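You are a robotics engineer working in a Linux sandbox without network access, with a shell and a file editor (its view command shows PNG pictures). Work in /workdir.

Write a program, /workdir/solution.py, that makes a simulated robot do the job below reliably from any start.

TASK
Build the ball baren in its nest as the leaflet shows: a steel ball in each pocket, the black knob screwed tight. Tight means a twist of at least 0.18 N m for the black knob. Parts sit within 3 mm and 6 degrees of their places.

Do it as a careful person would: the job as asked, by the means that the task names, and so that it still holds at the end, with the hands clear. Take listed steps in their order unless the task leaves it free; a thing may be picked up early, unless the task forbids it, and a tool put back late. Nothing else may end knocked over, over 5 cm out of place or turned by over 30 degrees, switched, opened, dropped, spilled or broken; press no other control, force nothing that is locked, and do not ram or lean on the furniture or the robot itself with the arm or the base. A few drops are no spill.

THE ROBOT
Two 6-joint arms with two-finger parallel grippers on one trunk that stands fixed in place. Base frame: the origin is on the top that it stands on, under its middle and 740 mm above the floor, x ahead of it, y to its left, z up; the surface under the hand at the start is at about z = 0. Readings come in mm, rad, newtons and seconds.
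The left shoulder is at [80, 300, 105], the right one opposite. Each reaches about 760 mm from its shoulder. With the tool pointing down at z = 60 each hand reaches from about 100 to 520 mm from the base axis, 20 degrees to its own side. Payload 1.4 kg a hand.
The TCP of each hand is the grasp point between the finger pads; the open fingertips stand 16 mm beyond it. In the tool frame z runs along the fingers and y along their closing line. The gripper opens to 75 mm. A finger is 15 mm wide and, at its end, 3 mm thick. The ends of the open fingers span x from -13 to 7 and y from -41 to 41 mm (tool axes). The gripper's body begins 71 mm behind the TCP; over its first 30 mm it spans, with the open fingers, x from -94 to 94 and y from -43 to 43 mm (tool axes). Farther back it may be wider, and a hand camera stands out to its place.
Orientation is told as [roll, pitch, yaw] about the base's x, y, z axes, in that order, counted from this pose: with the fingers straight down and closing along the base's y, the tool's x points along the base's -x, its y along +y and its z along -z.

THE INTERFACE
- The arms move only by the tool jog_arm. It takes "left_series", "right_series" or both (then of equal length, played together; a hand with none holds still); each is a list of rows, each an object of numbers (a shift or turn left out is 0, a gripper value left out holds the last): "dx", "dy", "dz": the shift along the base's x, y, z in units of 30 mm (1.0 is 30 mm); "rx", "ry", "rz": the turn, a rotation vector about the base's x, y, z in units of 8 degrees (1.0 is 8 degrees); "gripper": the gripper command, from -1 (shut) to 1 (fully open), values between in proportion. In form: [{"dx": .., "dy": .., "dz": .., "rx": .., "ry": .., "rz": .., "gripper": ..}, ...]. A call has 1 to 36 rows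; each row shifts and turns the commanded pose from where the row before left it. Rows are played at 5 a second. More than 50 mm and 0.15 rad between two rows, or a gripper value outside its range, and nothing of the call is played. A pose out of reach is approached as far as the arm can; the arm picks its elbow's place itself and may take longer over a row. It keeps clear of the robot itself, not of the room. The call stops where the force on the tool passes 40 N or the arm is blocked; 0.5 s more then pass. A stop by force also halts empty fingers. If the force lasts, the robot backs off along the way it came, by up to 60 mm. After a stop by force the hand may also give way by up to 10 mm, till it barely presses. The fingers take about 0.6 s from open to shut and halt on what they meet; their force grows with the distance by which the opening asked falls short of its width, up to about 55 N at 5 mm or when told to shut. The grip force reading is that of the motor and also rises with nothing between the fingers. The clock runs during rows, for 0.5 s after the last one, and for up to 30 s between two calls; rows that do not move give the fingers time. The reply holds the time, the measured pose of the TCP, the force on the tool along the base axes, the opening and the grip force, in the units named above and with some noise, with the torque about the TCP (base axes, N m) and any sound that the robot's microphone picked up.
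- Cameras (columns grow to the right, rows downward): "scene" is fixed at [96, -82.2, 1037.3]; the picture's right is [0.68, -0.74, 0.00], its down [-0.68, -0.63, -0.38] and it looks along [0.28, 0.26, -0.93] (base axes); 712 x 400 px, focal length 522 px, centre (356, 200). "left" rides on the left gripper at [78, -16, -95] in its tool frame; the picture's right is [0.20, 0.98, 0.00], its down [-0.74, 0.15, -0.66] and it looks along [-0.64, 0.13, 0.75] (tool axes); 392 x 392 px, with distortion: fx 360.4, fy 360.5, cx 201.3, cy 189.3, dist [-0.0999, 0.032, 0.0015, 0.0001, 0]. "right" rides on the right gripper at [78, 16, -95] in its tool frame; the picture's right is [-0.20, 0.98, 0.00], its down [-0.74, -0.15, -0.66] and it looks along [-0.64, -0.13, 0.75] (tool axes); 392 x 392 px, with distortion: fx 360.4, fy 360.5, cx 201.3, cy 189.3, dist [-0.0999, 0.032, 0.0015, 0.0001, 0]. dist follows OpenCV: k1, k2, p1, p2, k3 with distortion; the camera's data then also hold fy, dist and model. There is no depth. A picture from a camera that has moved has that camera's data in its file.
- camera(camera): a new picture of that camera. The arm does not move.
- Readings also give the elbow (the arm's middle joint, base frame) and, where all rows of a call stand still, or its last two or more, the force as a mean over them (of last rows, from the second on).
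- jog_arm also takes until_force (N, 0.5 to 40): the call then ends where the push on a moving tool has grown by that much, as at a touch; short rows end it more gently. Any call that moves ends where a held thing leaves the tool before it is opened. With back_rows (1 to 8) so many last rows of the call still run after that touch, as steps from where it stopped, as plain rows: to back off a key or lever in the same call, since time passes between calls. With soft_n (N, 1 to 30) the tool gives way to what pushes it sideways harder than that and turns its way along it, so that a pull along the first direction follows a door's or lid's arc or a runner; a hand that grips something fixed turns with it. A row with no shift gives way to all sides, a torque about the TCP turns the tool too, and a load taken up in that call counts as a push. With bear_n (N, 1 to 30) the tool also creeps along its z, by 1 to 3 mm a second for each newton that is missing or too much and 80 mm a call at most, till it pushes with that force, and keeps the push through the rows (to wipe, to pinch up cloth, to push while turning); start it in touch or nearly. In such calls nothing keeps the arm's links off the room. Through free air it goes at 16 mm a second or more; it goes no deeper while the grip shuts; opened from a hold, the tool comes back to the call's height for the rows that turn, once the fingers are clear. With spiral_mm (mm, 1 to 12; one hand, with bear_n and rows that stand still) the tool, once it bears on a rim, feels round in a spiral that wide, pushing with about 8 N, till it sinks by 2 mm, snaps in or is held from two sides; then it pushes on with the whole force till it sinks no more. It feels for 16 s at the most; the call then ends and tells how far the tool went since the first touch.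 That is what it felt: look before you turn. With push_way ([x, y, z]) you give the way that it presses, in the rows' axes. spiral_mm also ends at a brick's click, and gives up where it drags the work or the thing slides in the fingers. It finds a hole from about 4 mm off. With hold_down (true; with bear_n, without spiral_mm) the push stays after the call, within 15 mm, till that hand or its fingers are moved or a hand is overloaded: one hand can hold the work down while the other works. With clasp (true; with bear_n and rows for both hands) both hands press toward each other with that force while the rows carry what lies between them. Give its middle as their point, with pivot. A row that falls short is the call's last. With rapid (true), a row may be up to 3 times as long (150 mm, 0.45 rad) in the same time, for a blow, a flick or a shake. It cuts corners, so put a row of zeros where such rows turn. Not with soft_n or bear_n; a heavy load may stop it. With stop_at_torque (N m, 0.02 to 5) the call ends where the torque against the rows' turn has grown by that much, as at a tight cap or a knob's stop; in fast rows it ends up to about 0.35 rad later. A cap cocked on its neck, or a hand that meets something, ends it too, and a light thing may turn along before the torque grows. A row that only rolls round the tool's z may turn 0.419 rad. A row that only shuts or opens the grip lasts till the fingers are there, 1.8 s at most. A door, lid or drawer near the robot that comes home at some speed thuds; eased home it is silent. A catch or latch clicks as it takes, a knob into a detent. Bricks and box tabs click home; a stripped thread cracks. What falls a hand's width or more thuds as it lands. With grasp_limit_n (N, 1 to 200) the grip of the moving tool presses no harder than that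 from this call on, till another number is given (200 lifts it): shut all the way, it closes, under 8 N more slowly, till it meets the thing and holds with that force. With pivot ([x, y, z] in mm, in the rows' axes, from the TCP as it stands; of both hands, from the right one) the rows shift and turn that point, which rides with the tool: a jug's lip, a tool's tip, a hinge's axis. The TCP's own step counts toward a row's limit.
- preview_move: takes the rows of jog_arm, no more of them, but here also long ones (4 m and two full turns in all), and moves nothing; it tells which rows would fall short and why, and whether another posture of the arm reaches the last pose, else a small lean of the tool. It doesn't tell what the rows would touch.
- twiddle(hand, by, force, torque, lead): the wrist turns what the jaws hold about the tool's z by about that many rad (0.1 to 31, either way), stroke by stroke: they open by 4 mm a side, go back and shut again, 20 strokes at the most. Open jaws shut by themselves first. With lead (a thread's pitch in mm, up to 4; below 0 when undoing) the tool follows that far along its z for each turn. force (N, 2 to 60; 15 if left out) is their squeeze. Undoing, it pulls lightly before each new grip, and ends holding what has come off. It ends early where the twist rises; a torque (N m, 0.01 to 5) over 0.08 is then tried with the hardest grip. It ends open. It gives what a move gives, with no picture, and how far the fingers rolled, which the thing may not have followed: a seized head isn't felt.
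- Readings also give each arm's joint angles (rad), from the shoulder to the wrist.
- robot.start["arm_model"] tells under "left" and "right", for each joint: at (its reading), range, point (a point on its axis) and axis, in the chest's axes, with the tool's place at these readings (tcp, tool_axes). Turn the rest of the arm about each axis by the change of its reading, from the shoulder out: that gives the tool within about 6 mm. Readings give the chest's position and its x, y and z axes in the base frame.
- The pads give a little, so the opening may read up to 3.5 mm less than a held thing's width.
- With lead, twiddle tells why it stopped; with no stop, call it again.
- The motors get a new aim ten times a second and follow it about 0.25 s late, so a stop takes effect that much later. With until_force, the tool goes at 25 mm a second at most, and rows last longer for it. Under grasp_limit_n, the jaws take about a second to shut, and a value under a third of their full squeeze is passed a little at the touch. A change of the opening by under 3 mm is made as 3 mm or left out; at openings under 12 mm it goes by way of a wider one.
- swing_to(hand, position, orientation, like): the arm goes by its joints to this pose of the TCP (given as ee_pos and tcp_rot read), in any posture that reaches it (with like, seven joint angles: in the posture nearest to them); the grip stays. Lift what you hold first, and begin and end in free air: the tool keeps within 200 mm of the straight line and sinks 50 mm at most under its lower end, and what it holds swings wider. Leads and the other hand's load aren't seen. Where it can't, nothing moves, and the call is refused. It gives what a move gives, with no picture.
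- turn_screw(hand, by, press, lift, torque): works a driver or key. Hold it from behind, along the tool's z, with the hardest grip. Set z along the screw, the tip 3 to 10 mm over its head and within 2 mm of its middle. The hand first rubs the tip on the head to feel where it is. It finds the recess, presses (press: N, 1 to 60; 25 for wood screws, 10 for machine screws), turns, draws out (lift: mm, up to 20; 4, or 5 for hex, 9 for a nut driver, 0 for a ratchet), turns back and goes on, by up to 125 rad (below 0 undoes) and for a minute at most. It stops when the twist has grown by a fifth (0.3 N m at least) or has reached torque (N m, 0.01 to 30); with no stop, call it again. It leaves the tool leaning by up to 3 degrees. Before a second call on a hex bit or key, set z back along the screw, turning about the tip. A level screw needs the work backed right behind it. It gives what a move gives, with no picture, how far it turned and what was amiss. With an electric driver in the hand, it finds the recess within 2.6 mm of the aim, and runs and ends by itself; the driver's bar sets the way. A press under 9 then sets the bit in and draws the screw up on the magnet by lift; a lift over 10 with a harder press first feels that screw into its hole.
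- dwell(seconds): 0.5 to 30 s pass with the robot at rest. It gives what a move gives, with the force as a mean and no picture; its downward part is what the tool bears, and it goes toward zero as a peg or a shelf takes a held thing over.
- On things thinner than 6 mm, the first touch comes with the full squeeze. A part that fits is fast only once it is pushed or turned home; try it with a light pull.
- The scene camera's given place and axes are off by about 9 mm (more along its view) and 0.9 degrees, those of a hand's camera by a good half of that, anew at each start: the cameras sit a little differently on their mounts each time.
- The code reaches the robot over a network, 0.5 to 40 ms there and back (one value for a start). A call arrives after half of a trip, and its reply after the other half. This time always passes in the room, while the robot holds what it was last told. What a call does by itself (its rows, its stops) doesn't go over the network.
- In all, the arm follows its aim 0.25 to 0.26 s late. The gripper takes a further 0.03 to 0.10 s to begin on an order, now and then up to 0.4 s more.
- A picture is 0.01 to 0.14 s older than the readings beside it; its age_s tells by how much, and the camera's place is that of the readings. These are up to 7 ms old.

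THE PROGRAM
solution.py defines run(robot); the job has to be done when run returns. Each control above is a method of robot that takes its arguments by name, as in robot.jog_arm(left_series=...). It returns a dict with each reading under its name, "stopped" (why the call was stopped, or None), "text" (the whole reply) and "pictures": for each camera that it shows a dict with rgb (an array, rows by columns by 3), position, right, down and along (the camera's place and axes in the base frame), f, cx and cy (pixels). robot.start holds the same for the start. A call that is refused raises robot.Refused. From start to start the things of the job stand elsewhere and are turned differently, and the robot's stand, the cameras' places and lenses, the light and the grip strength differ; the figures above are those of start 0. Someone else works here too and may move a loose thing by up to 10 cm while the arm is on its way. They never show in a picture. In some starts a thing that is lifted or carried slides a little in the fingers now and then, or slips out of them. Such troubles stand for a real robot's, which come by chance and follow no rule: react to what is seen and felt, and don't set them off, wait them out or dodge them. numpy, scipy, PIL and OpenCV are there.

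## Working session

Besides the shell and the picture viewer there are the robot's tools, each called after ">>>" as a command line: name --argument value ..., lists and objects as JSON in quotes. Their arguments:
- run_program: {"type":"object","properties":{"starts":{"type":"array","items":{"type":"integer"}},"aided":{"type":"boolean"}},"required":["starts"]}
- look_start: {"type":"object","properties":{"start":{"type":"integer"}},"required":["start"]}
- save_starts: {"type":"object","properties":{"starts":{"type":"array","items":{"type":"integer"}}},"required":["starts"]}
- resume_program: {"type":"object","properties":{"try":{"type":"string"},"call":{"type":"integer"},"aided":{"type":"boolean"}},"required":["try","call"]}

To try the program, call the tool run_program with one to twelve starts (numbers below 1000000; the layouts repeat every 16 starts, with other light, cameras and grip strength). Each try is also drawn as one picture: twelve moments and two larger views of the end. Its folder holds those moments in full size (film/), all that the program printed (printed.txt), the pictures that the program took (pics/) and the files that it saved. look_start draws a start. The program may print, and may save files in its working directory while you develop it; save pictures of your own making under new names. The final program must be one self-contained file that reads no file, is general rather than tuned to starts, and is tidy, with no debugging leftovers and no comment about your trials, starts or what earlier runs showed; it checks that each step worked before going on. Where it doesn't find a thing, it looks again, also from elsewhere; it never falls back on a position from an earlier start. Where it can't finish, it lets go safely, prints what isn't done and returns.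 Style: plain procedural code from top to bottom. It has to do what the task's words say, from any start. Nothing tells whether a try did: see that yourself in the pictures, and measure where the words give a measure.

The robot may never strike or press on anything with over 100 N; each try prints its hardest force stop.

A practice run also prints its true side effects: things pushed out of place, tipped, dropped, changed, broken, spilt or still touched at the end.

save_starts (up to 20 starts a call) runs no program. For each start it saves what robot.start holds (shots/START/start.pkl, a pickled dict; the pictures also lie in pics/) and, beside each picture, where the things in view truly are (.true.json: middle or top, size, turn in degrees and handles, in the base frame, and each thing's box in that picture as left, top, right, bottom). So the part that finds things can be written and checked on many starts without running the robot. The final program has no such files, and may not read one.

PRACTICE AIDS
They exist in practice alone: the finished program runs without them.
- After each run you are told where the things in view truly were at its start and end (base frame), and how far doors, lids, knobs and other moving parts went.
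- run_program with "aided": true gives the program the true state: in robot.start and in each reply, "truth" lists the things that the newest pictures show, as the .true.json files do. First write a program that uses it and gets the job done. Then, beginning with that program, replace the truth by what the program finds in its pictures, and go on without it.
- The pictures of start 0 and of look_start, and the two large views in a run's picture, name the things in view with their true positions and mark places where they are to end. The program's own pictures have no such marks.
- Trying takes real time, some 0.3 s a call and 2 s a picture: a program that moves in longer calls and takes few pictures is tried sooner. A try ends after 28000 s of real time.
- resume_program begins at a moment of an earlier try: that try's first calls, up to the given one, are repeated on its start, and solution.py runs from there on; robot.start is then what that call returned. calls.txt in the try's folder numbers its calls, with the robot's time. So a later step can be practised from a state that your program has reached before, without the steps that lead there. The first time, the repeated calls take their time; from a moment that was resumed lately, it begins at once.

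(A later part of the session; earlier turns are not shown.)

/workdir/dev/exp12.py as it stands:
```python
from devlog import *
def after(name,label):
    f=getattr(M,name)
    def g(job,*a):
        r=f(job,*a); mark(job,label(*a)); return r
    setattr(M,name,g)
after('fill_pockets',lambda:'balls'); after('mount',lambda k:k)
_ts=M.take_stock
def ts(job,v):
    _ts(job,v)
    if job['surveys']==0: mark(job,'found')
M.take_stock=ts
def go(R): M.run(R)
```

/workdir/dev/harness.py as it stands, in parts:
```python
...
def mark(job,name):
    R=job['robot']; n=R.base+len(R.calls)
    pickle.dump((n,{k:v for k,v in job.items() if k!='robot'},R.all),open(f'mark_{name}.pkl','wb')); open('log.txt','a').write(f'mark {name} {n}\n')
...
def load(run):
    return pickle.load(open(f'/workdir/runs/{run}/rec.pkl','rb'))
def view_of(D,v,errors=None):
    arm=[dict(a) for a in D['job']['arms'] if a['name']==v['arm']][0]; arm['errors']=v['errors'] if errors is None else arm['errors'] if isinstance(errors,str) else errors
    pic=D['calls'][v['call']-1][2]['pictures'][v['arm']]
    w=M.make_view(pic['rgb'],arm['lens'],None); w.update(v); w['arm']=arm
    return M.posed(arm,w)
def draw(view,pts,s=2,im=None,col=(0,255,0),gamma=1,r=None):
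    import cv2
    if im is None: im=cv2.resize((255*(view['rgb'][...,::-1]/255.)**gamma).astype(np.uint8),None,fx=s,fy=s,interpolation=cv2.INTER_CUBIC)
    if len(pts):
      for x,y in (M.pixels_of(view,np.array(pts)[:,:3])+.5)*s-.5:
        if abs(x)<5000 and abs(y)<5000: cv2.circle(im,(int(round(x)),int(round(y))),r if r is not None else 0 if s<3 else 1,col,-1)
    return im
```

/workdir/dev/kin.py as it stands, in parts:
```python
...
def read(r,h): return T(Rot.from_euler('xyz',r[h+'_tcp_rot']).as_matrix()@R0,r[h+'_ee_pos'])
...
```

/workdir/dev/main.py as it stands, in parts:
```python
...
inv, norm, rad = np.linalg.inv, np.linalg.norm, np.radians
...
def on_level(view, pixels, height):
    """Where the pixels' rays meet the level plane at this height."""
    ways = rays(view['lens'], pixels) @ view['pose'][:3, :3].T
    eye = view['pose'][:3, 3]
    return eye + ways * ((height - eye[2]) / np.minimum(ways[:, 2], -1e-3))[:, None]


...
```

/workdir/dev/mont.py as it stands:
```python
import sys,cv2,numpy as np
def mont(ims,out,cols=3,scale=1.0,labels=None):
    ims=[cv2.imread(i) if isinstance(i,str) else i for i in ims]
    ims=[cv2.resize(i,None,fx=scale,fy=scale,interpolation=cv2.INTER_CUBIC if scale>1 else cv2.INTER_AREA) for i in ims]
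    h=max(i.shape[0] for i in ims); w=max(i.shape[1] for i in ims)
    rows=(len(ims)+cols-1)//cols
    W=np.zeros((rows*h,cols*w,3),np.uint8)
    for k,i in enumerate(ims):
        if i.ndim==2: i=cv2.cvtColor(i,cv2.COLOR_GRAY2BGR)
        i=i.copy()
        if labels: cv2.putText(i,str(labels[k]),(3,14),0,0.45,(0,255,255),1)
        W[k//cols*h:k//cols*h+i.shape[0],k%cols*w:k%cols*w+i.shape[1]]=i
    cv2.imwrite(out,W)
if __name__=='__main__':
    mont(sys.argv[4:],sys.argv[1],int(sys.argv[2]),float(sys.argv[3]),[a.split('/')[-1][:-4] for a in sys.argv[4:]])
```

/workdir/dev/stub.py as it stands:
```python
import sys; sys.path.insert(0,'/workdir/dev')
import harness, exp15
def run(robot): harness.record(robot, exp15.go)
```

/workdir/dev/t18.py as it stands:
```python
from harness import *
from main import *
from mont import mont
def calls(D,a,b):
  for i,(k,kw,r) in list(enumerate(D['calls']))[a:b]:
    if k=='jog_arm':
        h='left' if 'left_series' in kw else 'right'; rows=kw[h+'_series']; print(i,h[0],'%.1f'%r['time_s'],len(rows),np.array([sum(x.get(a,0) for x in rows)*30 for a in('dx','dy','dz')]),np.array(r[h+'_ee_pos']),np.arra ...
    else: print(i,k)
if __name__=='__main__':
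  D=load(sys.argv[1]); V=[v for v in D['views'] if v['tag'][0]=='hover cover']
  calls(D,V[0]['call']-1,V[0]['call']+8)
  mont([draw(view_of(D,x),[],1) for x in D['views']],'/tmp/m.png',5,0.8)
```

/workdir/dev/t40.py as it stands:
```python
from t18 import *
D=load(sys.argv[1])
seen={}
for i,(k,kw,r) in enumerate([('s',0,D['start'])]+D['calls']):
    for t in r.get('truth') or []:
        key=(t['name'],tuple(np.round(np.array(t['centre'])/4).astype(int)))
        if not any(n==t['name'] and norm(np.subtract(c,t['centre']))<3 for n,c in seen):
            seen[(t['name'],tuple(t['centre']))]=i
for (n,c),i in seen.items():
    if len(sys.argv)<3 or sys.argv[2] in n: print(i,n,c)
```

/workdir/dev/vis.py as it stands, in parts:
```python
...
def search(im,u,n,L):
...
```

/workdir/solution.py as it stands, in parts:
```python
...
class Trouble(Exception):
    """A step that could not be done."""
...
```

```bash
cd /workdir; cat dev/harness.py; grep -n -v -E 'jog_arm$|camera$' runs/033_start47/calls.txt | head; awk '$4=="camera"{printf "%s:%s ",$1,$2}' runs/033_start47/calls.txt | cut -c1-1500
```

```text
"""Development only: records calls and views of a run."""
import sys, pickle, traceback, copy, time, os
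sys.path.insert(0,'/workdir/dev')
import numpy as np
import main as M
np.set_printoptions(precision=1,suppress=True,linewidth=170)
class Rec:
    def __init__(s,robot):
        s._r=robot; s.start=robot.start; s.Refused=robot.Refused; s.calls=[]; s.views=[]; s.truth=robot.start.get('truth'); s.all=list(s.truth or []); s.notes=[]; s.job={}; s.tag=None; s.base=0
    def __getattr__(s,k):
        def f(**kw):
            r=getattr(s._r,k)(**kw); s.calls.append((k,kw,{a:b for a,b in r.items() if a!='text' or r.get('stopped') or k not in('jog_arm','camera')}))
            if r.get('truth'): s.truth=r['truth']; s.all+=r['truth']
            return r
        return f
def mark(job,name):
    R=job['robot']; n=R.base+len(R.calls)
    pickle.dump((n,{k:v for k,v in job.items() if k!='robot'},R.all),open(f'mark_{name}.pkl','wb')); open('log.txt','a').write(f'mark {name} {n}\n')
def resume(R,run,name):
    R.base,job,R.all=pickle.load(open(f'/workdir/runs/{run}/mark_{name}.pkl','rb')); job['robot']=R; job['reply']=R.start; job.setdefault('not_found_at',[])
    for a in job['arms']: a.setdefault('load',None)
    return job
def record(robot,fn):
    R=Rec(robot); look=M.look
    def look2(job,arm):
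        v=look(job,arm); v['call']=len(R.calls); v['truth']=R.truth
        R.views.append(dict(call=len(R.calls),arm=arm['name'],pose=v['pose'].copy(),tool=v['tool'].copy(),joints=v['joints'],reading=v['reading'],width=v['width'],errors=arm['errors'].copy(),tag=(R.tag,[f.name for f in traceback.extract_stack()[-4:-1]]),truth=R.truth,plate=copy.copy(job['plate']),things=copy.deepcopy(job['things']),held=copy.deepcopy(arm.get('held'))))
        R.job=job
        return v
    M.look=look2; t=time.process_time()
    try: fn(R)
    except Exception: traceback.print_exc(file=sys.stdout)
    job={k:v for k,v in getattr(R,'job',{}).items() if k not in('robot','views')}
    pickle.dump(dict(start=robot.start,calls=R.calls,views=R.views,job=job,notes=R.notes),open('rec.pkl','wb'))
    print('cpu %.0f s'%(time.process_time()-t))
def load(run):
    return pickle.load(open(f'/workdir/runs/{run}/rec.pkl','rb'))
def view_of(D,v,errors=None):
    arm=[dict(a) for a in D['job']['arms'] if a['name']==v['arm']][0]; arm['errors']=v['errors'] if errors is None else arm['errors'] if isinstance(errors,str) else errors
    pic=D['calls'][v['call']-1][2]['pictures'][v['arm']]
    w=M.make_view(pic['rgb'],arm['lens'],None); w.update(v); w['arm']=arm
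    return M.posed(arm,w)
def draw(view,pts,s=2,im=None,col=(0,255,0),gamma=1,r=None):
    import cv2
    if im is None: im=cv2.resize((255*(view['rgb'][...,::-1]/255.)**gamma).astype(np.uint8),None,fx=s,fy=s,interpolation=cv2.INTER_CUBIC)
    if len(pts):
      for x,y in (M.pixels_of(view,np.array(pts)[:,:3])+.5)*s-.5:
        if abs(x)<5000 and abs(y)<5000: cv2.circle(im,(int(round(x)),int(round(y))),r if r is not None else 0 if s<3 else 1,col,-1)
    return im
134:134 219.3 s preview_move
135:135 219.5 s preview_move
136:136 219.6 s preview_move
137:137 219.6 s preview_move
138:138 219.7 s preview_move
139:139 219.7 s preview_move
140:140 219.7 s preview_move
141:141 219.8 s preview_move
142:142 219.8 s preview_move
143:143 219.9 s preview_move
4:8.7 6:10.9 8:13.1 10:15.3 13:20.9 15:23.1 17:25.3 19:26.7 22:33.9 24:36.2 26:38.4 28:41.0 30:43.8 32:46.6 34:50.0 37:57.9 39:60.3 41:62.5 43:67.3 45:69.7 47:72.1 49:74.5 52:79.9 54:82.7 56:85.5 58:88.5 60:91.8 62:94.2 64:100.2 66:102.5 68:104.9 70:107.8 72:112.5 74:114.9 76:117.3 78:118.7 82:135.5 99:161.4 103:167.3 117:190.8 120:196.3 133:219.0 167:226.7 210:254.9 216:261.9 232:287.1 236:293.9 238:297.1 240:300.2 242:303.3 245:308.4 247:311.5 249:313.6 251:315.4 253:317.4 255:319.4 257:321.4 259:323.6 261:326.0 263:328.4 265:330.8 267:333.0 269:335.2 271:338.0 273:340.8 276:347.2 278:349.2 280:351.2 282:353.2 284:354.4 286:356.8 288:358.6 290:361.0 292:363.2 294:365.4 296:368.2 298:369.9 307:388.0 321:414.8 324:421.0 326:424.1 339:442.3 342:445.7 344:449.0 346:451.9 348:453.9 350:455.9 352:457.9 354:459.9 356:462.1 358:464.3 360:466.5 362:468.3 364:471.1 366:473.3 369:479.7 371:481.7 373:483.7 375:485.7 377:487.7 379:490.1 381:492.5 383:494.9 385:497.1 387:499.1 389:501.9 391:504.7 395:525.2 413:552.6 416:557.2 419:560.7 421:564.0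 423:566.4 425:568.4 427:570.4 429:572.4 431:574.0 433:576.0 435:577.4 437:579.8 439:582.0 441:583.4 443:586.2 445:588.0 448:594.0 450:596.0 452:598.0 454:600.0 456:602.2 458:604.2 460:606.6 462:609.0 464:611.2 466:612.8 468:615.6 470:618.4 512:640.7 514:643.8 516:646.1 518:648.1 520:650.1 522:652.1 524:654.3 526:656.7 528:659.1 530:661.5 532:663.7 534:665.9 536:668.8 538:671.6 541:677.9 543:679.9 545:681.9 547:683.9 549:685.1 551:687.5 553:689.4 
```

```bash
cd /workdir/dev; cat > exp16.py <<'E'
from exp12 import *
_la=M.look_again
def la(job):
    mark(job,'again%d'%job['surveys'])
    _la(job)
    if job['surveys']>=1: raise M.Trouble('dev stop')
M.look_again=la
_fp=M.fill_pockets
def fp(job):
    _fp(job); raise M.Trouble('dev stop, filled')
M.fill_pockets=fp
E
sed 's/exp15/exp16/g' stub.py > ../solution.py; cat ../solution.py
```

```text
import sys; sys.path.insert(0,'/workdir/dev')
import harness, exp16
def run(robot): harness.record(robot, exp16.go)
```

>>> run_program --starts '[37,47]' --aided true

```text
start 37: the program ran to its end; ended at 438 s after 266 calls; force stops 0; side effects: none; picture: runs/034_start37/film.png
truly, at the start (base frame, mm): steel ball middle [238.0, -10.0, 17.0], turned 146.0 degrees; steel ball middle [293.0, -23.0, 17.0], turned -157.0 degrees; steel ball middle [224.0, 135.0, 8.0], turned -159.0 degrees; steel ball middle [306.0, 122.0, 17.0], turned 154.0 degrees; steel ball middle [446.0, 187.0, 17.0], turned 169.0 degrees; steel ball middle [342.0, 159.0, 17.0], turned 115.0 degrees; steel ball middle [368.0, 213.0, 17.0], turned 85.0 degrees; steel ball middle [469.0, 238.0, 8.0], turned 139.0 degrees; white thrust disc middle [470.0, -86.0, 16.0], turned -70.0 degrees; red cushion ring middle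 [508.0, 177.0, 14.0], turned 40.0 degrees; beech cover middle [453.0, -266.0, 28.0], turned 134.0 degrees; brass collar middle [269.0, -123.0, 13.0], turned -80.0 degrees; black knob middle [167.0, -181.0, 16.0], turned 2.0 degrees; ball plate middle [350.0, -110.0, 44.0], turned -90.0 degrees; baren work board middle [375.0, -110.0, 10.0], turned -90.0 degrees; ball baren leaflet middle [638.0, -110.0, 133.0], turned -90.0 degrees
truly, at the end (base frame, mm): steel ball middle [240.0, -96.0, 17.0], turned -175.0 degrees; steel ball middle [384.0, -110.0, 20.0], turned -171.0 degrees; steel ball middle [351.0, -77.0, 20.0], turned 81.0 degrees; steel ball middle [309.0, 58.0, 17.0], turned -179.0 degrees; steel ball middle [449.0, 123.0, 17.0], turned 179.0 degrees; steel ball middle [375.0, -87.0, 20.0], turned 96.0 degrees; steel ball middle [318.0, -110.0, 20.0], turned 58.0 degrees; steel ball middle [351.0, -143.0, 20.0], turned -36.0 degrees; white thrust disc middle [472.0, -87.0, 16.0], turned -71.0 degrees; red cushion ring middle [520.0, 177.0, 13.0], turned 32.0 degrees; beech cover middle [454.0, -266.0, 28.0], turned 134.0 degrees; brass collar middle [270.0, -123.0, 13.0], turned -81.0 degrees; black knob middle [167.0, -181.0, 16.0], turned 2.0 degrees; ball plate middle [351.0, -110.0, 44.0], turned -90.0 degrees; baren work board middle [376.0, -110.0, 10.0], turned -90.0 degrees; yellow t-shirt middle [472.0, -597.0, 35.0], its own corners (two of the hem, then the upper outer ends) [[395.0, -604.0, 5.0], [467.0, -595.0, 6.0], [523.0, -698.0, 5.0], [418.0, -522.0, 5.0]], the middle of its top edge [558.0, -621.0, 9.0], 21% lying open
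157 play stopped in row 4 (left hand): the held thing left the tool; the commanded p
167 play stopped in row 6 (left hand): the held thing left the tool; the commanded p
179 play stopped in row 6 (left hand): the held thing left the tool; the commanded p
182 examine left False ball [462 198  17] t0 s0.79 err [-25.2 -50.4   9. ] t0
188 examine right False ball [258   0  17] t0 s0.76 err [-4.3 88.2  0. ] t98
264 look_again ['disc', 'ring', 'cover', 'collar', 'knob', 'ball', 'ball', 'ball']
Stopped: dev stop. Not in place: balls, disc, ring, cover, collar, knob.
cpu 46 s

start 47: the program ran to its end; ended at 380 s after 284 calls; force stops 0; side effects: bb ball2 on the floor; picture: runs/034_start47/film.png
truly, at the start (base frame, mm): steel ball middle [214.0, 71.0, 17.0], turned -157.0 degrees; steel ball middle [207.0, 144.0, 17.0], turned -89.0 degrees; steel ball middle [240.0, 209.0, 17.0], turned -90.0 degrees; steel ball middle [477.0, 203.0, 8.0], turned 154.0 degrees; steel ball middle [421.0, 196.0, 17.0], turned -164.0 degrees; steel ball middle [268.0, 49.0, 17.0], turned -44.0 degrees; steel ball middle [293.0, 226.0, 17.0], turned -130.0 degrees; white thrust disc middle [344.0, 80.0, 16.0], turned -96.0 degrees; red cushion ring middle [287.0, 301.0, 10.0], turned 117.0 degrees; beech cover middle [405.0, -281.0, 28.0], turned 160.0 degrees; black knob middle [121.0, -147.0, 16.0], turned 33.0 degrees; baren work board middle [325.0, -60.0, 10.0], turned -90.0 degrees; ball plate middle [300.0, -60.0, 44.0], turned -90.0 degrees; washing tub middle [420.0, -560.0, 43.0], turned -90.0 degrees; ball baren leaflet middle [588.0, -60.0, 133.0], turned -90.0 degrees
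truly, at the end (base frame, mm): steel ball middle [269.0, -60.0, 24.0], turned 135.0 degrees; steel ball middle [335.0, -61.0, 24.0], turned -94.0 degrees; steel ball middle [279.0, -84.0, 24.0], turned -170.0 degrees; steel ball middle [477.0, 203.0, 8.0], turned 154.0 degrees; steel ball middle [326.0, -37.0, 25.0], turned 8.0 degrees; steel ball middle [279.0, -37.0, 25.0], turned 23.0 degrees; white thrust disc middle [348.0, 79.0, 23.0], turned -96.0 degrees; red cushion ring middle [288.0, 299.0, 5.0], turned 120.0 degrees; beech cover middle [406.0, -284.0, 29.0], turned 159.0 degrees; brass collar middle [221.0, -309.0, 14.0], turned 72.0 degrees; black knob middle [121.0, -147.0, 16.0], turned 33.0 degrees; yellow t-shirt middle [422.0, -547.0, 35.0], its own corners (two of the hem, then the upper outer ends) [[345.0, -554.0, 5.0], [417.0, -545.0, 6.0], [473.0, -648.0, 5.0], [368.0, -472.0, 5.0]], the middle of its top edge [508.0, -571.0, 9.0], 21% lying open; washing tub middle [420.0, -560.0, 43.0], turned -90.0 degrees; ball plate middle [302.0, -61.0, 49.0], turned -90.0 degrees; baren work board middle [327.0, -61.0, 14.0], turned -90.0 degrees
35 play ['left hand out of reach, approached as far as the arm can']
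211 play ['heard']
212 play ['heard']
220 examine left False ball [195 145  17] t0 s0.77 err [-77.9 181.5  -8. ] t110
222 examine left False ball [412 200  17] t0 s0.70 err [-56.7  -4.9   9. ] t0
226 examine left False ball [468 208   8] t0 s0.63 err [-1.7  2.6  0. ] t0
282 look_again ['disc', 'ring', 'cover', 'collar', 'knob', 'ball', 'ball']
Stopped: dev stop. Not in place: balls, disc, ring, cover, collar, knob.
cpu 43 s
```

```bash
cd /workdir; cp dev/main.py solution.py; cat runs/034_start37/log.txt | cut -c1-260; echo; cat runs/034_start47/log.txt | cut -c1-260
```

```text
40 fit_arm left n9 0.86 [-0.   0.2 -0.1 -3.9  2.6 -3.5]
69 fit_arm right n10 0.57 [0.7 0.  0.5 2.2 2.1 0.8]
77 take_stock disc [491 -77  16] t0 s1.03; ring [527 190  14] t0 s0.98; cover [ 477 -257   27] t0 s0.89; collar [ 290 -115   13] t0 s1.01; knob [ 189 -179   16] t0 s0.78; ball [310 -15  17] t0 s0.84; ball [240 145   8] t0 s0.83; ball [385 222  17] t0 s0.82; ba
mark found 77
77 plan_hold ball right yaw 46 lean 5 roll 0
80 examine right True ball [312 -16  17] t0 s1.05 err [-0.3 -0.9  0. ] t0
80 plan_hold ball right yaw 46 lean 5 roll 0
85 grasp ball [-1.7  0.  10.2] w15.0
92 read_pockets o-.---.. [ 369.6 -101.3]
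92 plan_hold ball right yaw 181 lean 0 roll 0
97 examine right True ball [238 145   8] t0 s0.96 err [-3.   2.4 -0. ] t0
97 plan_hold ball right yaw 181 lean 5 roll 0
103 grasp ball [-1.   0.  10.5] w15.0
111 read_pockets --o.---. [ 370.5 -102.1]
111 plan_hold ball left yaw -14 lean 5 roll 0
115 examine left True ball [383 223  17] t0 s1.23 err [-4.   2.4 -0. ] t0
115 plan_hold ball left yaw -14 lean 5 roll 0
121 grasp ball [-1.2  0.  10.1] w15.0
129 read_pockets -.o.o..- [ 370.3 -101.3]
129 plan_hold ball left yaw -29 lean 5 roll 0
133 examine left True ball [360 168  17] t0 s1.21 err [1. 0. 0.] t20
133 plan_hold ball left yaw -29 lean 5 roll 0
138 grasp ball [-1.8  0.   9.6] w16.3
147 read_pockets ooo.o..- [ 371.9 -101.2]
147 plan_hold ball left yaw -29 lean 5 roll 0
151 examine left True ball [307 122  17] t0 s0.90 err [-21.3  54.9   0. ] t91
151 plan_hold ball left yaw -29 lean 5 roll 0
156 grasp ball [-1.   0.   9.8] w16.3
157 play stopped in row 4 (left hand): the held thing left the tool; the commanded p
157 plan_hold ball left yaw -29 lean 5 roll 0
161 examine left True ball [305 121  17] t0 s0.87 err [-23.6  53.9   0. ] t90
161 plan_hold ball left yaw -29 lean 5 roll 0
166 grasp ball [-0.9  0.   9.6] w16.3
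167 play stopped in row 6 (left hand): the held thing left the tool; the commanded p
167 plan_hold ball left yaw -29 lean 5 roll 0
171 examine left True ball [306 122  17] t0 s0.87 err [-22.6  55.1  -0. ] t94
171 plan_hold ball left yaw -29 lean 5 roll 0
178 grasp ball [-0.6  0.   9.7] w16.3
179 play stopped in row 6 (left hand): the held thing left the tool; the commanded p
179 plan_hold ball left yaw -14 lean 5 roll 0
182 examine left False ball [462 198  17] t0 s0.79 err [-25.2 -50.4   9. ] t0
182 plan_hold ball right yaw 61 lean 5 roll 0
188 examine right False ball [258   0  17] t0 s0.76 err [-4.3 88.2  0. ] t98
188 plan_hold ball left yaw 91 lean 5 roll 0
193 examine left True ball [485 252   8] t0 s1.08 err [-2.2  3.6 -0. ] t0
193 plan_hold ball left yaw 91 lean 0 roll 0
198 grasp ball [1.2 0.  9.7] w14.6
208 read_pockets o---o.-- [ 371.6 -101.5]
212 read_pockets -oo.o.o. [ 371.6 -102.6]
214 read_pockets o-o-o.o- [ 371.6 -101.9]
mark again0 214
264 take_stock disc [492 -77  16] t0 s1.03; ring [540 187  12] t21 s1.04; cover [ 476 -257   28] t0 s0.95; collar [ 291 -115   13] t0 s1.03; knob [ 186 -176   15] t0 s0.85; ball [325  68  17] t0 s0.84; ball [260 -88  17] t0 s0.82; ball [462 130  17] t0 s0.48
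264 look_again ['disc', 'ring', 'cover', 'collar', 'knob', 'ball', 'ball', 'ball']

35 play ['left hand out of reach, approached as far as the arm can']
41 fit_arm left n10 0.72 [ 0.  -0.3  0.3  2.4  1.2  0.1]
70 fit_arm right n10 0.60 [ 0.3  0.5 -0.1 -2.9 -0.9  1.8]
78 take_stock disc [335  83  16] t0 s0.96; ring [275 303  14] t0 s1.23; cover [ 402 -279   28] t0 s0.93; collar [ 214 -308   13] t0 s1.26; knob [ 118 -142   19] t60 s0.65; ball [282 228  17] t0 s0.85; ball [205  72  17] t0 s0.84; ball [258  52  17] t0 s0.82; b
mark found 78
78 plan_hold ball left yaw -15 lean 5 roll 0
82 examine left True ball [283 230  17] t0 s1.22 err [0.7 2.4 0. ] t0
82 plan_hold ball left yaw -15 lean 5 roll 0
90 grasp ball [-2.4  0.  10.7] w14.7
98 read_pockets ---o..-- [291.9 -58.4]
98 plan_hold ball left yaw -60 lean 5 roll 0
102 examine left True ball [203  70  17] t0 s1.14 err [-2.4 -1.8 -0. ] t0
102 plan_hold ball left yaw -60 lean 5 roll 0
107 grasp ball [-1.   0.   9.7] w14.7
115 read_pockets .--oo--. [290.6 -58.4]
115 plan_hold ball left yaw -45 lean 5 roll 0
119 examine left True ball [260  51  17] t0 s1.18 err [ 2.2  0.4 -0. ] t0
119 plan_hold ball left yaw -45 lean 5 roll 0
124 grasp ball [ 0.   0.  10.4] w14.7
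131 read_pockets -o.----. [293.3 -57.2]
152 plan_hold ball left yaw -165 lean 5 roll 0
156 examine left True ball [156  46   8] t0 s1.05 err [-2.3 -2.9 -0. ] t0
183 plan_hold ball left yaw -165 lean 5 roll 0
189 grasp ball [-1.  -0.   9.3] w14.7
196 read_pockets oo----.- [292.  -58.4]
197 plan_hold ball left yaw -30 lean 5 roll 0
201 examine left True ball [232 210  17] t0 s1.20 err [ 1.3 -0.   0. ] t0
202 plan_hold ball left yaw -30 lean 5 roll 0
208 grasp ball [-0.9  0.  10.4] w16.3
211 play ['heard']
212 play ['heard']
217 read_pockets o---oo-. [294.  -59.4]
217 plan_hold ball left yaw -45 lean 5 roll 0
220 examine left False ball [195 145  17] t0 s0.77 err [-77.9 181.5  -8. ] t110
220 plan_hold ball left yaw -15 lean 5 roll 0
222 examine left False ball [412 200  17] t0 s0.70 err [-56.7  -4.9   9. ] t0
222 plan_hold ball left yaw 0 lean 15 roll 0
226 examine left False ball [468 208   8] t0 s0.63 err [-1.7  2.6  0. ] t0
229 read_pockets oo.ooo-. [293.6 -60.6]
231 read_pockets -o.ooo-- [294.4 -60.1]
233 read_pockets oo.ooo.- [295.2 -59.3]
mark again0 233
282 take_stock disc [342  79  16] t0 s1.04; ring [279 302   5] t0 s1.03; cover [ 402 -281   28] t0 s0.96; collar [ 218 -310   13] t0 s1.22; knob [145 568  19] t59 s0.87; ball [468 205   8] t0 s0.63; ball [478 148   8] t0 s0.27
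282 look_again ['disc', 'ring', 'cover', 'collar', 'knob', 'ball', 'ball']
```

```bash
cd /workdir/dev; python3 - <<'E'
from t18 import *
D=load('034_start47')
last={}
for i,(k,kw,r) in enumerate([('s',0,D['start'])]+D['calls']):
    for t in r.get('truth') or []:
        if t['name'] in('baren work board','red cushion ring','ball plate','white thrust disc'):
            c=(t['centre'],t['tilt'])
            if last.get(t['name'])!=c: print(i,t['name'],c,t['yaw']); last[t['name']]=c
calls(D,200,218)
for i in (210,211): print(D['calls'][i][2]['heard'])
E
python3 t40.py 034_start47 'steel'
```

```text
0 white thrust disc ([344.0, 80.0, 16.0], 0) -96.0
0 red cushion ring ([287.0, 301.0, 10.0], 12) 117.0
0 baren work board ([325.0, -60.0, 10.0], 0) -90.0
0 ball plate ([300.0, -60.0, 44.0], 0) -90.0
209 white thrust disc ([346.0, 80.0, 28.0], 1) -96.0
209 red cushion ring ([288.0, 304.0, 16.0], 29) 123.0
209 ball plate ([301.0, -61.0, 52.0], 1) -90.0
209 baren work board ([326.0, -60.0, 18.0], 1) -90.0
210 white thrust disc ([346.0, 80.0, 31.0], 2) -96.0
210 ball plate ([302.0, -61.0, 55.0], 2) -90.0
210 baren work board ([327.0, -60.0, 20.0], 2) -90.0
211 white thrust disc ([348.0, 79.0, 23.0], 1) -96.0
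211 red cushion ring ([288.0, 299.0, 5.0], 0) 120.0
211 ball plate ([302.0, -61.0, 49.0], 1) -90.0
211 baren work board ([327.0, -61.0, 14.0], 1) -90.0
200 camera
201 preview_move
202 l 257.4 3 [ 0.9 -2.5 -3.5] [239.  202.8  53.4] [ 3.9 -1.   0.9] 29.8 0.1 None []
203 l 258.9 4 [-0.1 -0.3 -6.3] [238.6 201.7  46.2] [-2.8  1.5 -0.2] 29.8 0.1 None []
204 l 260.9 7 [  0.2   0.6 -16.7] [238.9 201.6  31.4] [ 0.6 -0.4  2. ] 29.8 0.1 None []
205 l 262.1 3 [ 0.2  0.5 -4.1] [238.  202.2  26.6] [-1.   1.   2.1] 29.8 0.0 None []
206 l 263.2 3 [0.8 0.  0.9] [238.3 202.9  27.3] [ 2.2 -1.8  0.9] 29.8 0.2 None []
207 l 265.9 6 [0 0 0] [238.9 202.1  27.4] [-1.5  1.5  0. ] 16.3 18.6 None []
208 l 267.7 6 [ 0.2  0.3 20. ] [241.3 202.   42.8] [ -1.1  -0.6 -13. ] 16.3 19.2 None []
209 l 268.8 3 [0.  0.1 4.6] [241.2 202.5  48.1] [  0.4   0.3 -11.5] 16.3 18.9 None []
210 l 273.8 20 [  30.8 -293.8   23.7] [271.6 -90.3  73.6] [ 3.2 -6.6  1.5] 14.7 16.0 None []
211 l 275.9 8 [  0.3  -1.4 -24.8] [270.3 -92.1  49.2] [ 2.2 -5.6  1.5] 14.7 16.2 None []
212 l 277.1 3 [ 1.7  0.2 -2.4] [271.4 -91.4  48.8] [-1.6  2.5  0.5] 14.7 15.5 None []
213 l 278.0 2 [ 0.6 -0.4 -2. ] [271.9 -91.6  48.2] [-4.7  6.   1.2] 14.7 15.9 None []
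214 l 279.0 1 [0 0 0] [271.9 -92.4  48.2] [-3.5  7.9  1. ] 23.7 0.0 None []
215 l 281.1 8 [ 0.3  0.6 31.2] [274.3 -95.7  76.6] [-0.1  0.9 -1. ] 23.7 0.1 None []
216 camera
217 l 282.3 1 [0 0 0] [274.2 -96.4  77.8] [-3.4  6.9 -2.3] 29.8 0.0 None []
thud
thud
0 steel ball (214.0, 71.0, 17.0)
0 steel ball (207.0, 144.0, 17.0)
0 steel ball (240.0, 209.0, 17.0)
0 steel ball (477.0, 203.0, 8.0)
0 steel ball (421.0, 196.0, 17.0)
0 steel ball (268.0, 49.0, 17.0)
0 steel ball (293.0, 226.0, 17.0)
4 steel ball (166.0, 47.0, 8.0)
90 steel ball (285.0, 223.0, 17.0)
91 steel ball (289.0, 229.0, 27.0)
92 steel ball (289.0, 229.0, 35.0)
93 steel ball (270.0, -30.0, 57.0)
94 steel ball (270.0, -30.0, 33.0)
96 steel ball (277.0, -37.0, 20.0)
108 steel ball (213.0, 68.0, 36.0)
109 steel ball (270.0, -59.0, 60.0)
110 steel ball (268.0, -57.0, 36.0)
111 steel ball (269.0, -59.0, 32.0)
112 steel ball (267.0, -60.0, 20.0)
125 steel ball (269.0, 49.0, 34.0)
126 steel ball (321.0, -39.0, 59.0)
127 steel ball (320.0, -36.0, 34.0)
128 steel ball (321.0, -37.0, 31.0)
129 steel ball (323.0, -37.0, 20.0)
189 steel ball (167.0, 44.0, 8.0)
190 steel ball (167.0, 42.0, 27.0)
191 steel ball (331.0, -56.0, 56.0)
192 steel ball (334.0, -57.0, 34.0)
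194 steel ball (333.0, -60.0, 20.0)
209 steel ball (268.0, -60.0, 28.0)
209 steel ball (210.0, 118.0, 29.0)
209 steel ball (242.0, 209.0, 32.0)
209 steel ball (424.0, 169.0, 31.0)
209 steel ball (325.0, -37.0, 28.0)
209 steel ball (278.0, -37.0, 28.0)
210 steel ball (210.0, -45.0, 28.0)
210 steel ball (243.0, 209.0, 37.0)
210 steel ball (424.0, 5.0, 30.0)
210 steel ball (325.0, -37.0, 31.0)
210 steel ball (278.0, -37.0, 31.0)
211 steel ball (269.0, -60.0, 24.0)
211 steel ball (-169.0, -677.0, -599.0)
211 steel ball (276.0, -81.0, 55.0)
211 steel ball (612.0, -348.0, 8.0)
211 steel ball (326.0, -37.0, 25.0)
211 steel ball (279.0, -37.0, 25.0)
212 steel ball (-176.0, -678.0, -732.0)
212 steel ball (276.0, -82.0, 31.0)
215 steel ball (279.0, -84.0, 24.0)
217 steel ball (335.0, -61.0, 24.0)
```

```bash
cd /workdir/dev; python3 - <<'E'
from t18 import *
D=load('034_start37')
calls(D,112,180)
E
python3 t40.py 034_start37 'steel'
```

```text
112 r 194.2 17 [-104.3 -313.9   94.2] [ 245.2 -384.9  167.4] [ 3.4 -0.9  1.4] 23.8 0.0 None []
113 l 196.9 11 [ 145.5 -147.9 -110.6] [365.1 218.1  55.3] [-5.   1.4 -0.2] 30.6 0.1 None []
114 camera
115 l 198.6 3 [-1.9 -0.8 -3.5] [364.5 216.7  51. ] [ 3.8 -0.5  0.4] 30.6 0.1 None []
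116 l 199.8 3 [-1.   0.5 -4.9] [364.5 216.5  48.6] [0.3 0.4 0.9] 30.6 0.0 None []
117 l 200.7 2 [-1.   0.7 -2.5] [363.9 216.9  45.8] [-0.9  0.   1.9] 30.6 0.1 None []
118 l 202.6 7 [ -0.9   0.4 -17.6] [362.3 217.4  28.1] [-0.8  0.6  1.2] 30.6 0.1 None []
119 l 203.6 2 [ 0.9 -0.2 -1.7] [362.9 216.8  26.8] [0.6 0.2 1.4] 30.6 0.1 None []
120 l 206.5 6 [0 0 0] [363.  217.3  26. ] [-3.9  1.   0.8] 15.0 16.6 None []
121 l 208.2 6 [ 0.1  0.  20. ] [363.8 217.7  42.6] [ 0.4  0.3 -3. ] 15.0 16.5 None []
122 l 212.9 16 [ -46.7 -311.6   16.5] [315.3 -94.5  61.4] [ 0.3 -1.4  1.3] 15.0 16.3 None []
123 l 215.0 8 [  1.6   0.4 -25.3] [316.8 -94.3  38. ] [ 0.  -0.3  2.2] 15.0 16.4 None []
124 l 216.2 3 [ 0.1  0.2 -3.8] [317.5 -94.5  33.3] [-3.6  6.8 -1. ] 15.0 15.8 None []
125 l 217.3 1 [0 0 0] [317.7 -94.3  33.3] [-2.3  3.6 -1.4] 23.8 0.0 None []
126 l 219.4 8 [ 0.3  0.2 31.6] [318.2 -95.2  60.1] [ 0.5 -1.6 -3. ] 23.8 0.0 None []
127 l 220.6 3 [0.1 0.  4.8] [318.2 -95.1  65.6] [ 0.4  0.3 -3.2] 23.8 0.1 None []
128 camera
129 l 223.1 7 [ 0.2  0.2 28.3] [318.4 -95.4  93.1] [ 0.4 -0.6 -2.3] 23.8 0.0 None []
130 l 224.0 1 [0 0 0] [318.4 -95.2  94.9] [-0.3  1.9 -2.8] 29.9 0.0 None []
131 l 227.1 12 [ 20.9 261.7 -39.3] [341.  167.9  56.9] [ 5.4 -2.5  0.4] 29.9 0.2 None []
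132 camera
133 l 228.9 4 [-1.1 -2.4 -5. ] [338.6 165.9  54.6] [-0.9  0.4  1.8] 29.9 0.0 None []
134 l 230.3 4 [ 1.2 -0.5 -8.7] [339.2 165.4  45.5] [1.4 0.  1.9] 29.9 0.1 None []
135 l 232.2 7 [  0.5   0.  -17.1] [340.2 164.5  29.1] [-0.1 -0.5  1.9] 29.9 0.0 None []
136 l 233.2 2 [-0.5  0.9 -2.6] [339.3 165.9  25.8] [0.8 0.2 0.8] 29.9 0.1 None []
137 l 235.9 6 [0 0 0] [338.9 165.4  25.5] [-3.8  1.7  2.1] 16.3 16.8 None []
138 l 237.7 6 [ 0.1  0.  20. ] [340.5 165.   38.4] [  1.3  -0.9 -12.4] 16.3 17.4 None []
139 l 239.0 4 [ 0.1 -0.   7.2] [340.6 165.3  50.2] [ 3.6 -2.6 -0.1] 14.6 16.1 None []
140 l 242.3 11 [  31.3 -234.6   10.2] [368.9 -67.4  62.6] [-5.6  5.9 -2.2] 14.6 16.5 None []
141 l 244.3 7 [  2.8  -2.  -25.2] [372.3 -70.2  38.4] [ 0.6 -0.1  2.3] 14.6 16.8 None []
142 l 245.2 2 [-0.6  0.8 -2.9] [372.1 -70.1  35.4] [-5.3  5.7 -1.8] 14.6 16.9 None []
143 l 246.2 1 [0 0 0] [372.3 -69.8  35.2] [-0.7  0.6  1.5] 23.8 0.0 None []
144 l 248.4 8 [ 0.2  0.1 31.4] [374.4 -71.3  62.2] [-1.8  1.8 -2.6] 23.8 0.0 None []
145 l 249.6 3 [0.1 0.  4.4] [374.5 -71.4  67.5] [-1.6  2.7 -3.2] 23.8 0.0 None []
146 camera
147 l 252.0 7 [ 0.2  0.1 28. ] [375.1 -71.1  97.2] [-4.9  5.1 -3.3] 23.8 0.1 None []
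148 l 252.9 1 [0 0 0] [375.1 -71.6  98.7] [-5.8  6.8 -2.3] 29.6 0.1 None []
149 l 255.6 10 [-71.1 203.5 -42.7] [304.3 135.5  53.8] [ 4.4 -2.9  0.9] 29.6 0.1 None []
150 camera
151 l 257.2 3 [-17.4 -12.   -1.2] [286.6 123.   52.5] [ 4.7 -3.5  0.5] 29.6 0.1 None []
152 l 258.4 3 [ 0.5  0.3 -5.5] [286.  123.3  47.7] [-3.7  3.1 -0.1] 29.6 0.0 None []
153 l 260.3 7 [  0.7   0.1 -18.6] [287.5 122.9  30.2] [-0.6  0.4  2.2] 29.6 0.1 None []
154 l 261.4 3 [-0.7  0.4 -3. ] [287.1 123.1  28. ] [-0.5 -0.6  2. ] 29.6 0.0 None []
155 l 264.2 6 [0 0 0] [286.2 122.3  26.6] [-2.8  1.1  1.2] 16.3 15.9 None []
156 l 265.5 6 [ 0.2  0.  20.1] [286.9 120.5  42.9] [ 0.5 -0.8 -2.1] 0.0 11.2 stopped in row 4 (left hand): the held thing left the tool; the commanded pose is now the measured one ['stopped in row 4 (left hand)']
157 l 269.0 13 [ 0.4  0.1 60. ] [287.8 120.  100.9] [ 0.6  0.4 -3.4] 0.0 11.0 None []
158 l 269.9 1 [0 0 0] [288.6 119.6 101.7] [ 0.9 -1.4 -0.4] 29.9 0.0 None []
159 l 271.4 4 [ -0.1   3.1 -45.6] [287.2 124.2  59.2] [0.1 0.4 2.2] 29.9 0.1 None []
160 camera
161 l 273.0 3 [-2.6 -1.7 -6.5] [283.8 122.1  50.6] [ 3.8 -1.8  1.3] 29.9 0.0 None []
162 l 274.1 3 [ 0.9  0.4 -3.7] [284.2 121.9  47.7] [-4.1  3.1 -1. ] 29.9 0.1 None []
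163 l 276.1 7 [  0.2   0.6 -18.6] [284.9 122.2  29.6] [ 0.1 -0.8  2.4] 29.9 0.0 None []
164 l 277.0 2 [-0.4  0.2 -2.3] [283.6 122.6  27.2] [-3.5  2.1  0.6] 29.9 0.1 None []
165 l 279.8 6 [0 0 0] [284.7 122.6  26.3] [ 3.4 -3.1  1.3] 16.3 17.4 None []
166 l 282.0 6 [ 0.2  0.  20.1] [285.8 122.1  44.8] [-0.1 -0.2 -0.2] 0.0 28.0 stopped in row 6 (left hand): the held thing left the tool; the commanded pose is now the measured one ['stopped in row 6 (left hand)']
167 l 285.4 12 [ 0.5  0.1 57.9] [287.5 121.8 100.9] [ 0.  -1.  -1.9] 0.0 27.7 None []
168 l 286.3 1 [0 0 0] [287.8 122.2 101.1] [ 0.3  0.5 -2.2] 29.9 0.2 None []
169 l 287.7 4 [ -1.6  -0.4 -45. ] [285.  123.3  59.7] [0.2 0.1 1.9] 29.9 0.1 None []
170 camera
171 l 289.3 3 [ 0.6 -0.6 -7. ] [285.  121.8  52.4] [-1.2 -0.1  1.2] 29.9 0.0 None []
172 l 290.5 3 [ 0.8  0.9 -5.5] [285.6 124.   45.6] [-4.4  2.4 -1.4] 29.9 0.0 None []
173 l 292.4 7 [ -0.2  -1.3 -16.5] [285.8 122.1  29.4] [ 1.5 -0.6  1.5] 29.9 0.2 None []
174 l 293.4 2 [-0.2  0.5 -2.1] [285.5 121.9  28. ] [0.4 0.8 3.2] 29.9 0.1 None []
175 l 294.3 2 [ 0.   0.8 -0.8] [285.9 122.6  26.3] [-1.7  0.7  0.8] 29.9 0.1 None []
176 l 295.2 2 [-0.4  0.1  0.9] [285.7 122.3  26.4] [-0.7  1.1 -0.2] 29.9 0.0 None []
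177 l 298.0 6 [0 0 0] [286.1 122.7  26.5] [-3.   2.4  0.2] 16.3 18.1 None []
178 l 300.1 6 [ 0.2  0.  20.1] [287.3 122.1  45.4] [0.1 0.2 0.6] 0.0 0.0 stopped in row 6 (left hand): the held thing left the tool; the commanded pose is now the measured one ['stopped in row 6 (left hand)']
179 l 301.5 1 [0 0 0] [287.3 122.   45.4] [-0.7  0.2 -0.2] 29.9 0.1 None []
0 steel ball (238.0, -10.0, 17.0)
0 steel ball (293.0, -23.0, 17.0)
0 steel ball (224.0, 135.0, 8.0)
0 steel ball (306.0, 122.0, 17.0)
0 steel ball (446.0, 187.0, 17.0)
0 steel ball (342.0, 159.0, 17.0)
0 steel ball (368.0, 213.0, 17.0)
0 steel ball (469.0, 238.0, 8.0)
86 steel ball (295.0, -23.0, 32.0)
87 steel ball (295.0, -23.0, 37.0)
88 steel ball (384.0, -112.0, 61.0)
89 steel ball (385.0, -110.0, 31.0)
90 steel ball (383.0, -110.0, 20.0)
103 steel ball (224.0, 141.0, 8.0)
104 steel ball (223.0, 139.0, 23.0)
105 steel ball (223.0, 138.0, 27.0)
106 steel ball (347.0, -80.0, 57.0)
107 steel ball (349.0, -79.0, 37.0)
108 steel ball (348.0, -79.0, 31.0)
109 steel ball (350.0, -77.0, 20.0)
122 steel ball (369.0, 214.0, 33.0)
123 steel ball (316.0, -112.0, 60.0)
124 steel ball (317.0, -112.0, 37.0)
125 steel ball (319.0, -111.0, 32.0)
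126 steel ball (317.0, -110.0, 20.0)
139 steel ball (239.0, -20.0, 25.0)
139 steel ball (384.0, -111.0, 26.0)
139 steel ball (351.0, -77.0, 26.0)
139 steel ball (307.0, 112.0, 27.0)
139 steel ball (448.0, 176.0, 28.0)
139 steel ball (344.0, 158.0, 28.0)
139 steel ball (318.0, -110.0, 26.0)
140 steel ball (239.0, -90.0, 17.0)
140 steel ball (308.0, 59.0, 17.0)
140 steel ball (448.0, 123.0, 17.0)
140 steel ball (344.0, 159.0, 38.0)
141 steel ball (239.0, -96.0, 17.0)
141 steel ball (370.0, -85.0, 56.0)
142 steel ball (373.0, -88.0, 33.0)
143 steel ball (374.0, -87.0, 29.0)
144 steel ball (374.0, -87.0, 20.0)
199 steel ball (470.0, 238.0, 22.0)
200 steel ball (471.0, 238.0, 27.0)
201 steel ball (350.0, -137.0, 62.0)
202 steel ball (351.0, -138.0, 59.0)
203 steel ball (350.0, -139.0, 30.0)
204 steel ball (354.0, -144.0, 34.0)
205 steel ball (352.0, -142.0, 30.0)
206 steel ball (351.0, -143.0, 20.0)
```

```bash
cd /workdir/dev; python3 - <<'E'
from t18 import *
D=load('034_start37'); ims=[]
for v in D['views']:
    if v['call'] in (115,133,151,161):
        ims.append(draw(view_of(D,v),[],3,gamma=.8)[150:750,250:950])
D=load('034_start47')
for v in D['views']:
    if v['call'] in (201,82):
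        ims.append(draw(view_of(D,v),[],3,gamma=.8)[150:750,250:950])
mont(ims,'/tmp/m.png',3,.7)
E
grep -h "grasp ball" ../runs/*/log.txt | awk '{print $NF}' | sort | uniq -c
```

```text
      1 w13.0
      2 w14.5
     25 w14.6
     37 w14.7
     16 w14.8
      7 w14.9
     17 w15.0
      2 w15.1
      6 w16.3
      1 w16.4
      1 w17.1
      1 w18.1
      1 w18.2
      2 w18.4
      1 w29.6
      5 w29.8
      7 w29.9
      2 w30.0
      3 w30.3
      4 w30.5
      1 w30.6
```

View /tmp/m.png

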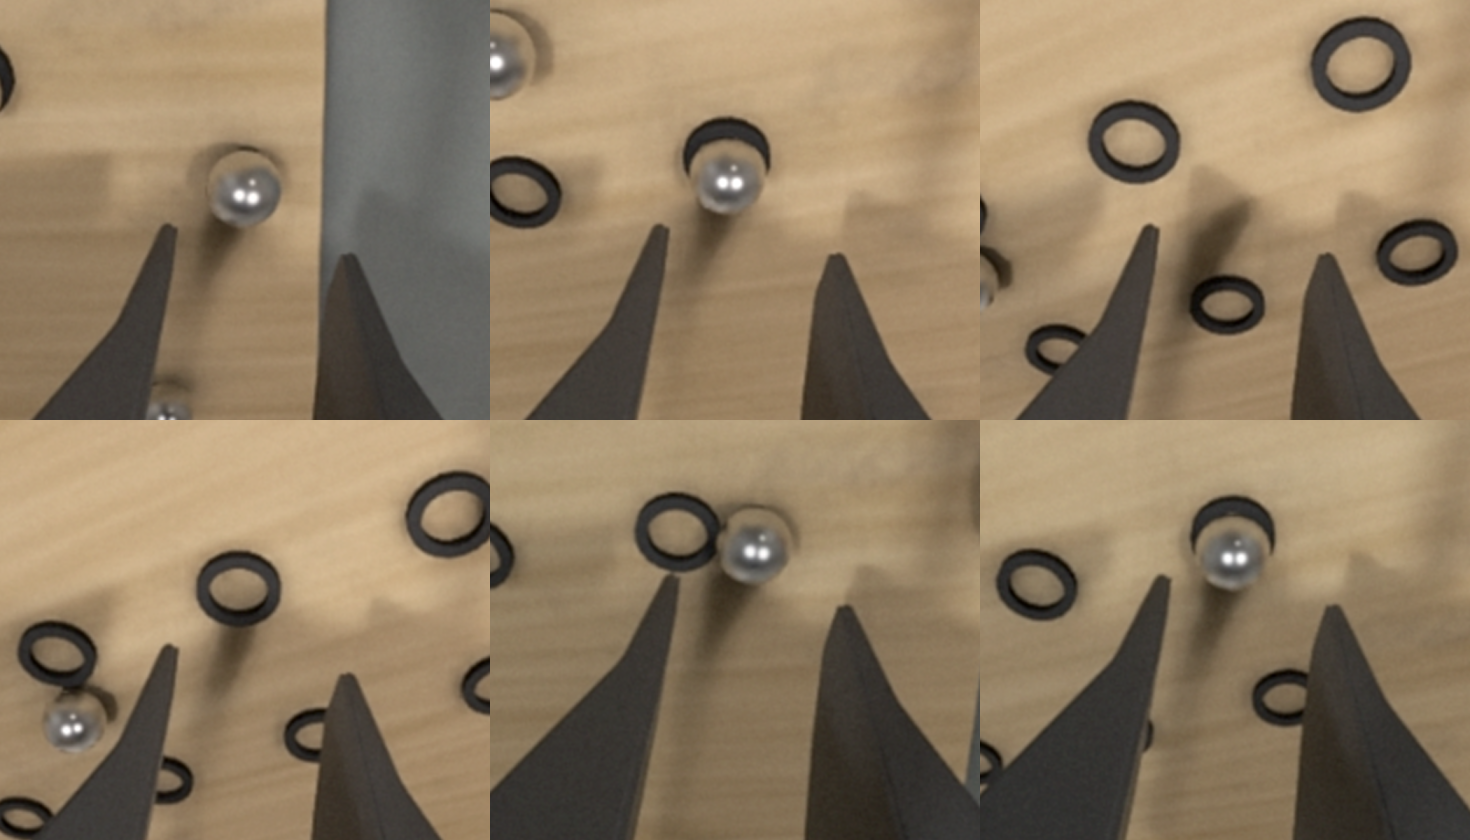

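```bash
cd /workdir/dev; python3 - <<'E'
from t18 import *
import glob
# fit rest ring geometry from close views
D=load('034_start37')
V={v['call']:view_of(D,v) for v in D['views'] if v['call'] in (115,133,151,161,171)}
def mask(v):
    return (v['image'].mean(2)<0.45*v['arm']['wood'].mean())
v=V[161]
for c,px in ((161,(172,130)),(151,(137,97)),(151,(246,71)),(151,(199,196)),(151,(271,170))):
    v=V[c]
    m=mask(v).astype(np.uint8); n,lab,st,cen=cv2.connectedComponentsWithStats(m)
    i=1+np.argmin(norm(cen[1:]-px,axis=1)); x,y,w,h,a=st[i]
    mid=on_level(v,[cen[i]],11)[0]
    best=[]
    ys,xs=np.mgrid[y-3:y+h+3,x-3:x+w+3]; P=np.c_[xs.ravel(),ys.ravel()]
    g=v['image'].mean(2)[ys,xs].ravel(); g=np.clip((np.percentile(g,85)-g)/(np.percentile(g,85)-np.percentile(g,10)),0,1)
    def res(p):
        cx,cy,ro,ri,h=p; d=np.zeros(len(P))
        for z in np.linspace(9,9+h,5):
            r=norm(on_level(v,P,z)[:,:2]-[cx,cy],axis=1); d=np.maximum(d,np.clip((ro-r)/.8+.5,0,1)*np.clip((r-ri)/.8+.5,0,1))
        return d-g
    r=least_squares(res,[*mid[:2],9,6.5,3],diff_step=1e-3); print(c,r.x.round(2).tolist(),r.cost, v['pose'][:3,3])
E
python3 - <<'E'
import sys; sys.path.insert(0,'/workdir/dev')
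import glob,re
for p in sorted(glob.glob('/workdir/runs/*/log.txt')):
    L=open(p).read().split('\n')
    for i,l in enumerate(L):
        m=re.search(r'grasp ball .* w(\S+)',l)
        if m and 15.3<float(m[1])<25 or m and float(m[1])<14: print(p.split('/')[3],l,'|',L[i-2][:90],'|',L[i+1][:80])
E
```

```text
161 [309.22, 118.13, 9.59, 6.22, 2.38] 114.61501548040914 [218.4 161.8 147.8]
151 [310.57, 118.7, 9.71, 6.29, 2.12] 12.543364367890629 [234.2 168.9 143.5]
151 [310.17, 167.35, 9.89, 6.19, 1.47] 14.302543360248169 [234.2 168.9 143.5]
151 [365.94, 117.19, 10.1, 7.05, -7.15] 223.75032081608106 [234.2 168.9 143.5]
151 [362.64, 167.95, 9.77, 5.96, 1.82] 18.34050683981473 [234.2 168.9 143.5]
013_start17 156 grasp ball [-1.6  0.   9.7] w18.4 | 146 examine right True ball [240 261  17] t0 s1.23 err [ 2.6  4.1 -0. ] t0 | 162 settle 2.0
016_start17 153 grasp ball [-1.2  0.  10.4] w18.4 | 145 read_pockets --oo...- [nan nan 77. 86. 20. 28. 23. nan] | 162 read_pockets ---oo--. [ nan  nan  nan 132. 118.  nan  nan  29.]
016_start5 158 grasp ball [-1.8  0.   9.3] w17.1 | 150 read_pockets -..o.... [nan 61. 64. 76. 32. 20. 24. 32.] | 163 settle 4.9
026_start0 105 grasp ball [-0.1  0.  11. ] w18.1 | 97 read_pockets o.----.- [351.5  92.5] q0.98 | 113 read_pockets -.---.o- [352.   93.2] q0.96
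027_start16 103 grasp ball [-1.3  0.  10.3] w18.2 | 95 read_pockets o..--..- [350.9  90.2] q0.93 | 112 read_pockets -..--.o- [350.7  90.9] q0.96
027_start2 302 grasp ball [-1.8  0.  11.2] w13.0 | 295 examine left True ball [195  86  27] t0 s0.89 err [-3.4  2.8  7.5] t28 | 303 play stopped in row 5 (left hand): the held thing left the tool; the command
027_start5 139 grasp ball [-1.2  0.  10. ] w16.3 | 129 read_pockets -.o.o.-. [ 370.5 -101.8] q0.95 | 146 read_pockets ooo--..- [ 371.5 -101. ] q0.95
027_start7 197 grasp ball [-1.3  0.   9.8] w16.4 | 188 read_pockets -.o.ooo- [312.3  -6.9] q0.92 | 205 read_pockets ooo-ooo- [311.9  -7.6] q0.90
034_start37 138 grasp ball [-1.8  0.   9.6] w16.3 | 133 examine left True ball [360 168  17] t0 s1.21 err [1. 0. 0.] t20 | 147 read_pockets ooo.o..- [ 371.9 -101.2]
034_start37 156 grasp ball [-1.   0.   9.8] w16.3 | 151 examine left True ball [307 122  17] t0 s0.90 err [-21.3  54.9   0. ] t91 | 157 play stopped in row 4 (left hand): the held thing left the tool; the command
034_start37 166 grasp ball [-0.9  0.   9.6] w16.3 | 161 examine left True ball [305 121  17] t0 s0.87 err [-23.6  53.9   0. ] t90 | 167 play stopped in row 6 (left hand): the held thing left the tool; the command
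034_start37 178 grasp ball [-0.6  0.   9.7] w16.3 | 171 examine left True ball [306 122  17] t0 s0.87 err [-22.6  55.1  -0. ] t94 | 179 play stopped in row 6 (left hand): the held thing left the tool; the command
034_start47 208 grasp ball [-0.9  0.  10.4] w16.3 | 201 examine left True ball [232 210  17] t0 s1.20 err [ 1.3 -0.   0. ] t0 | 211 play ['heard']
```

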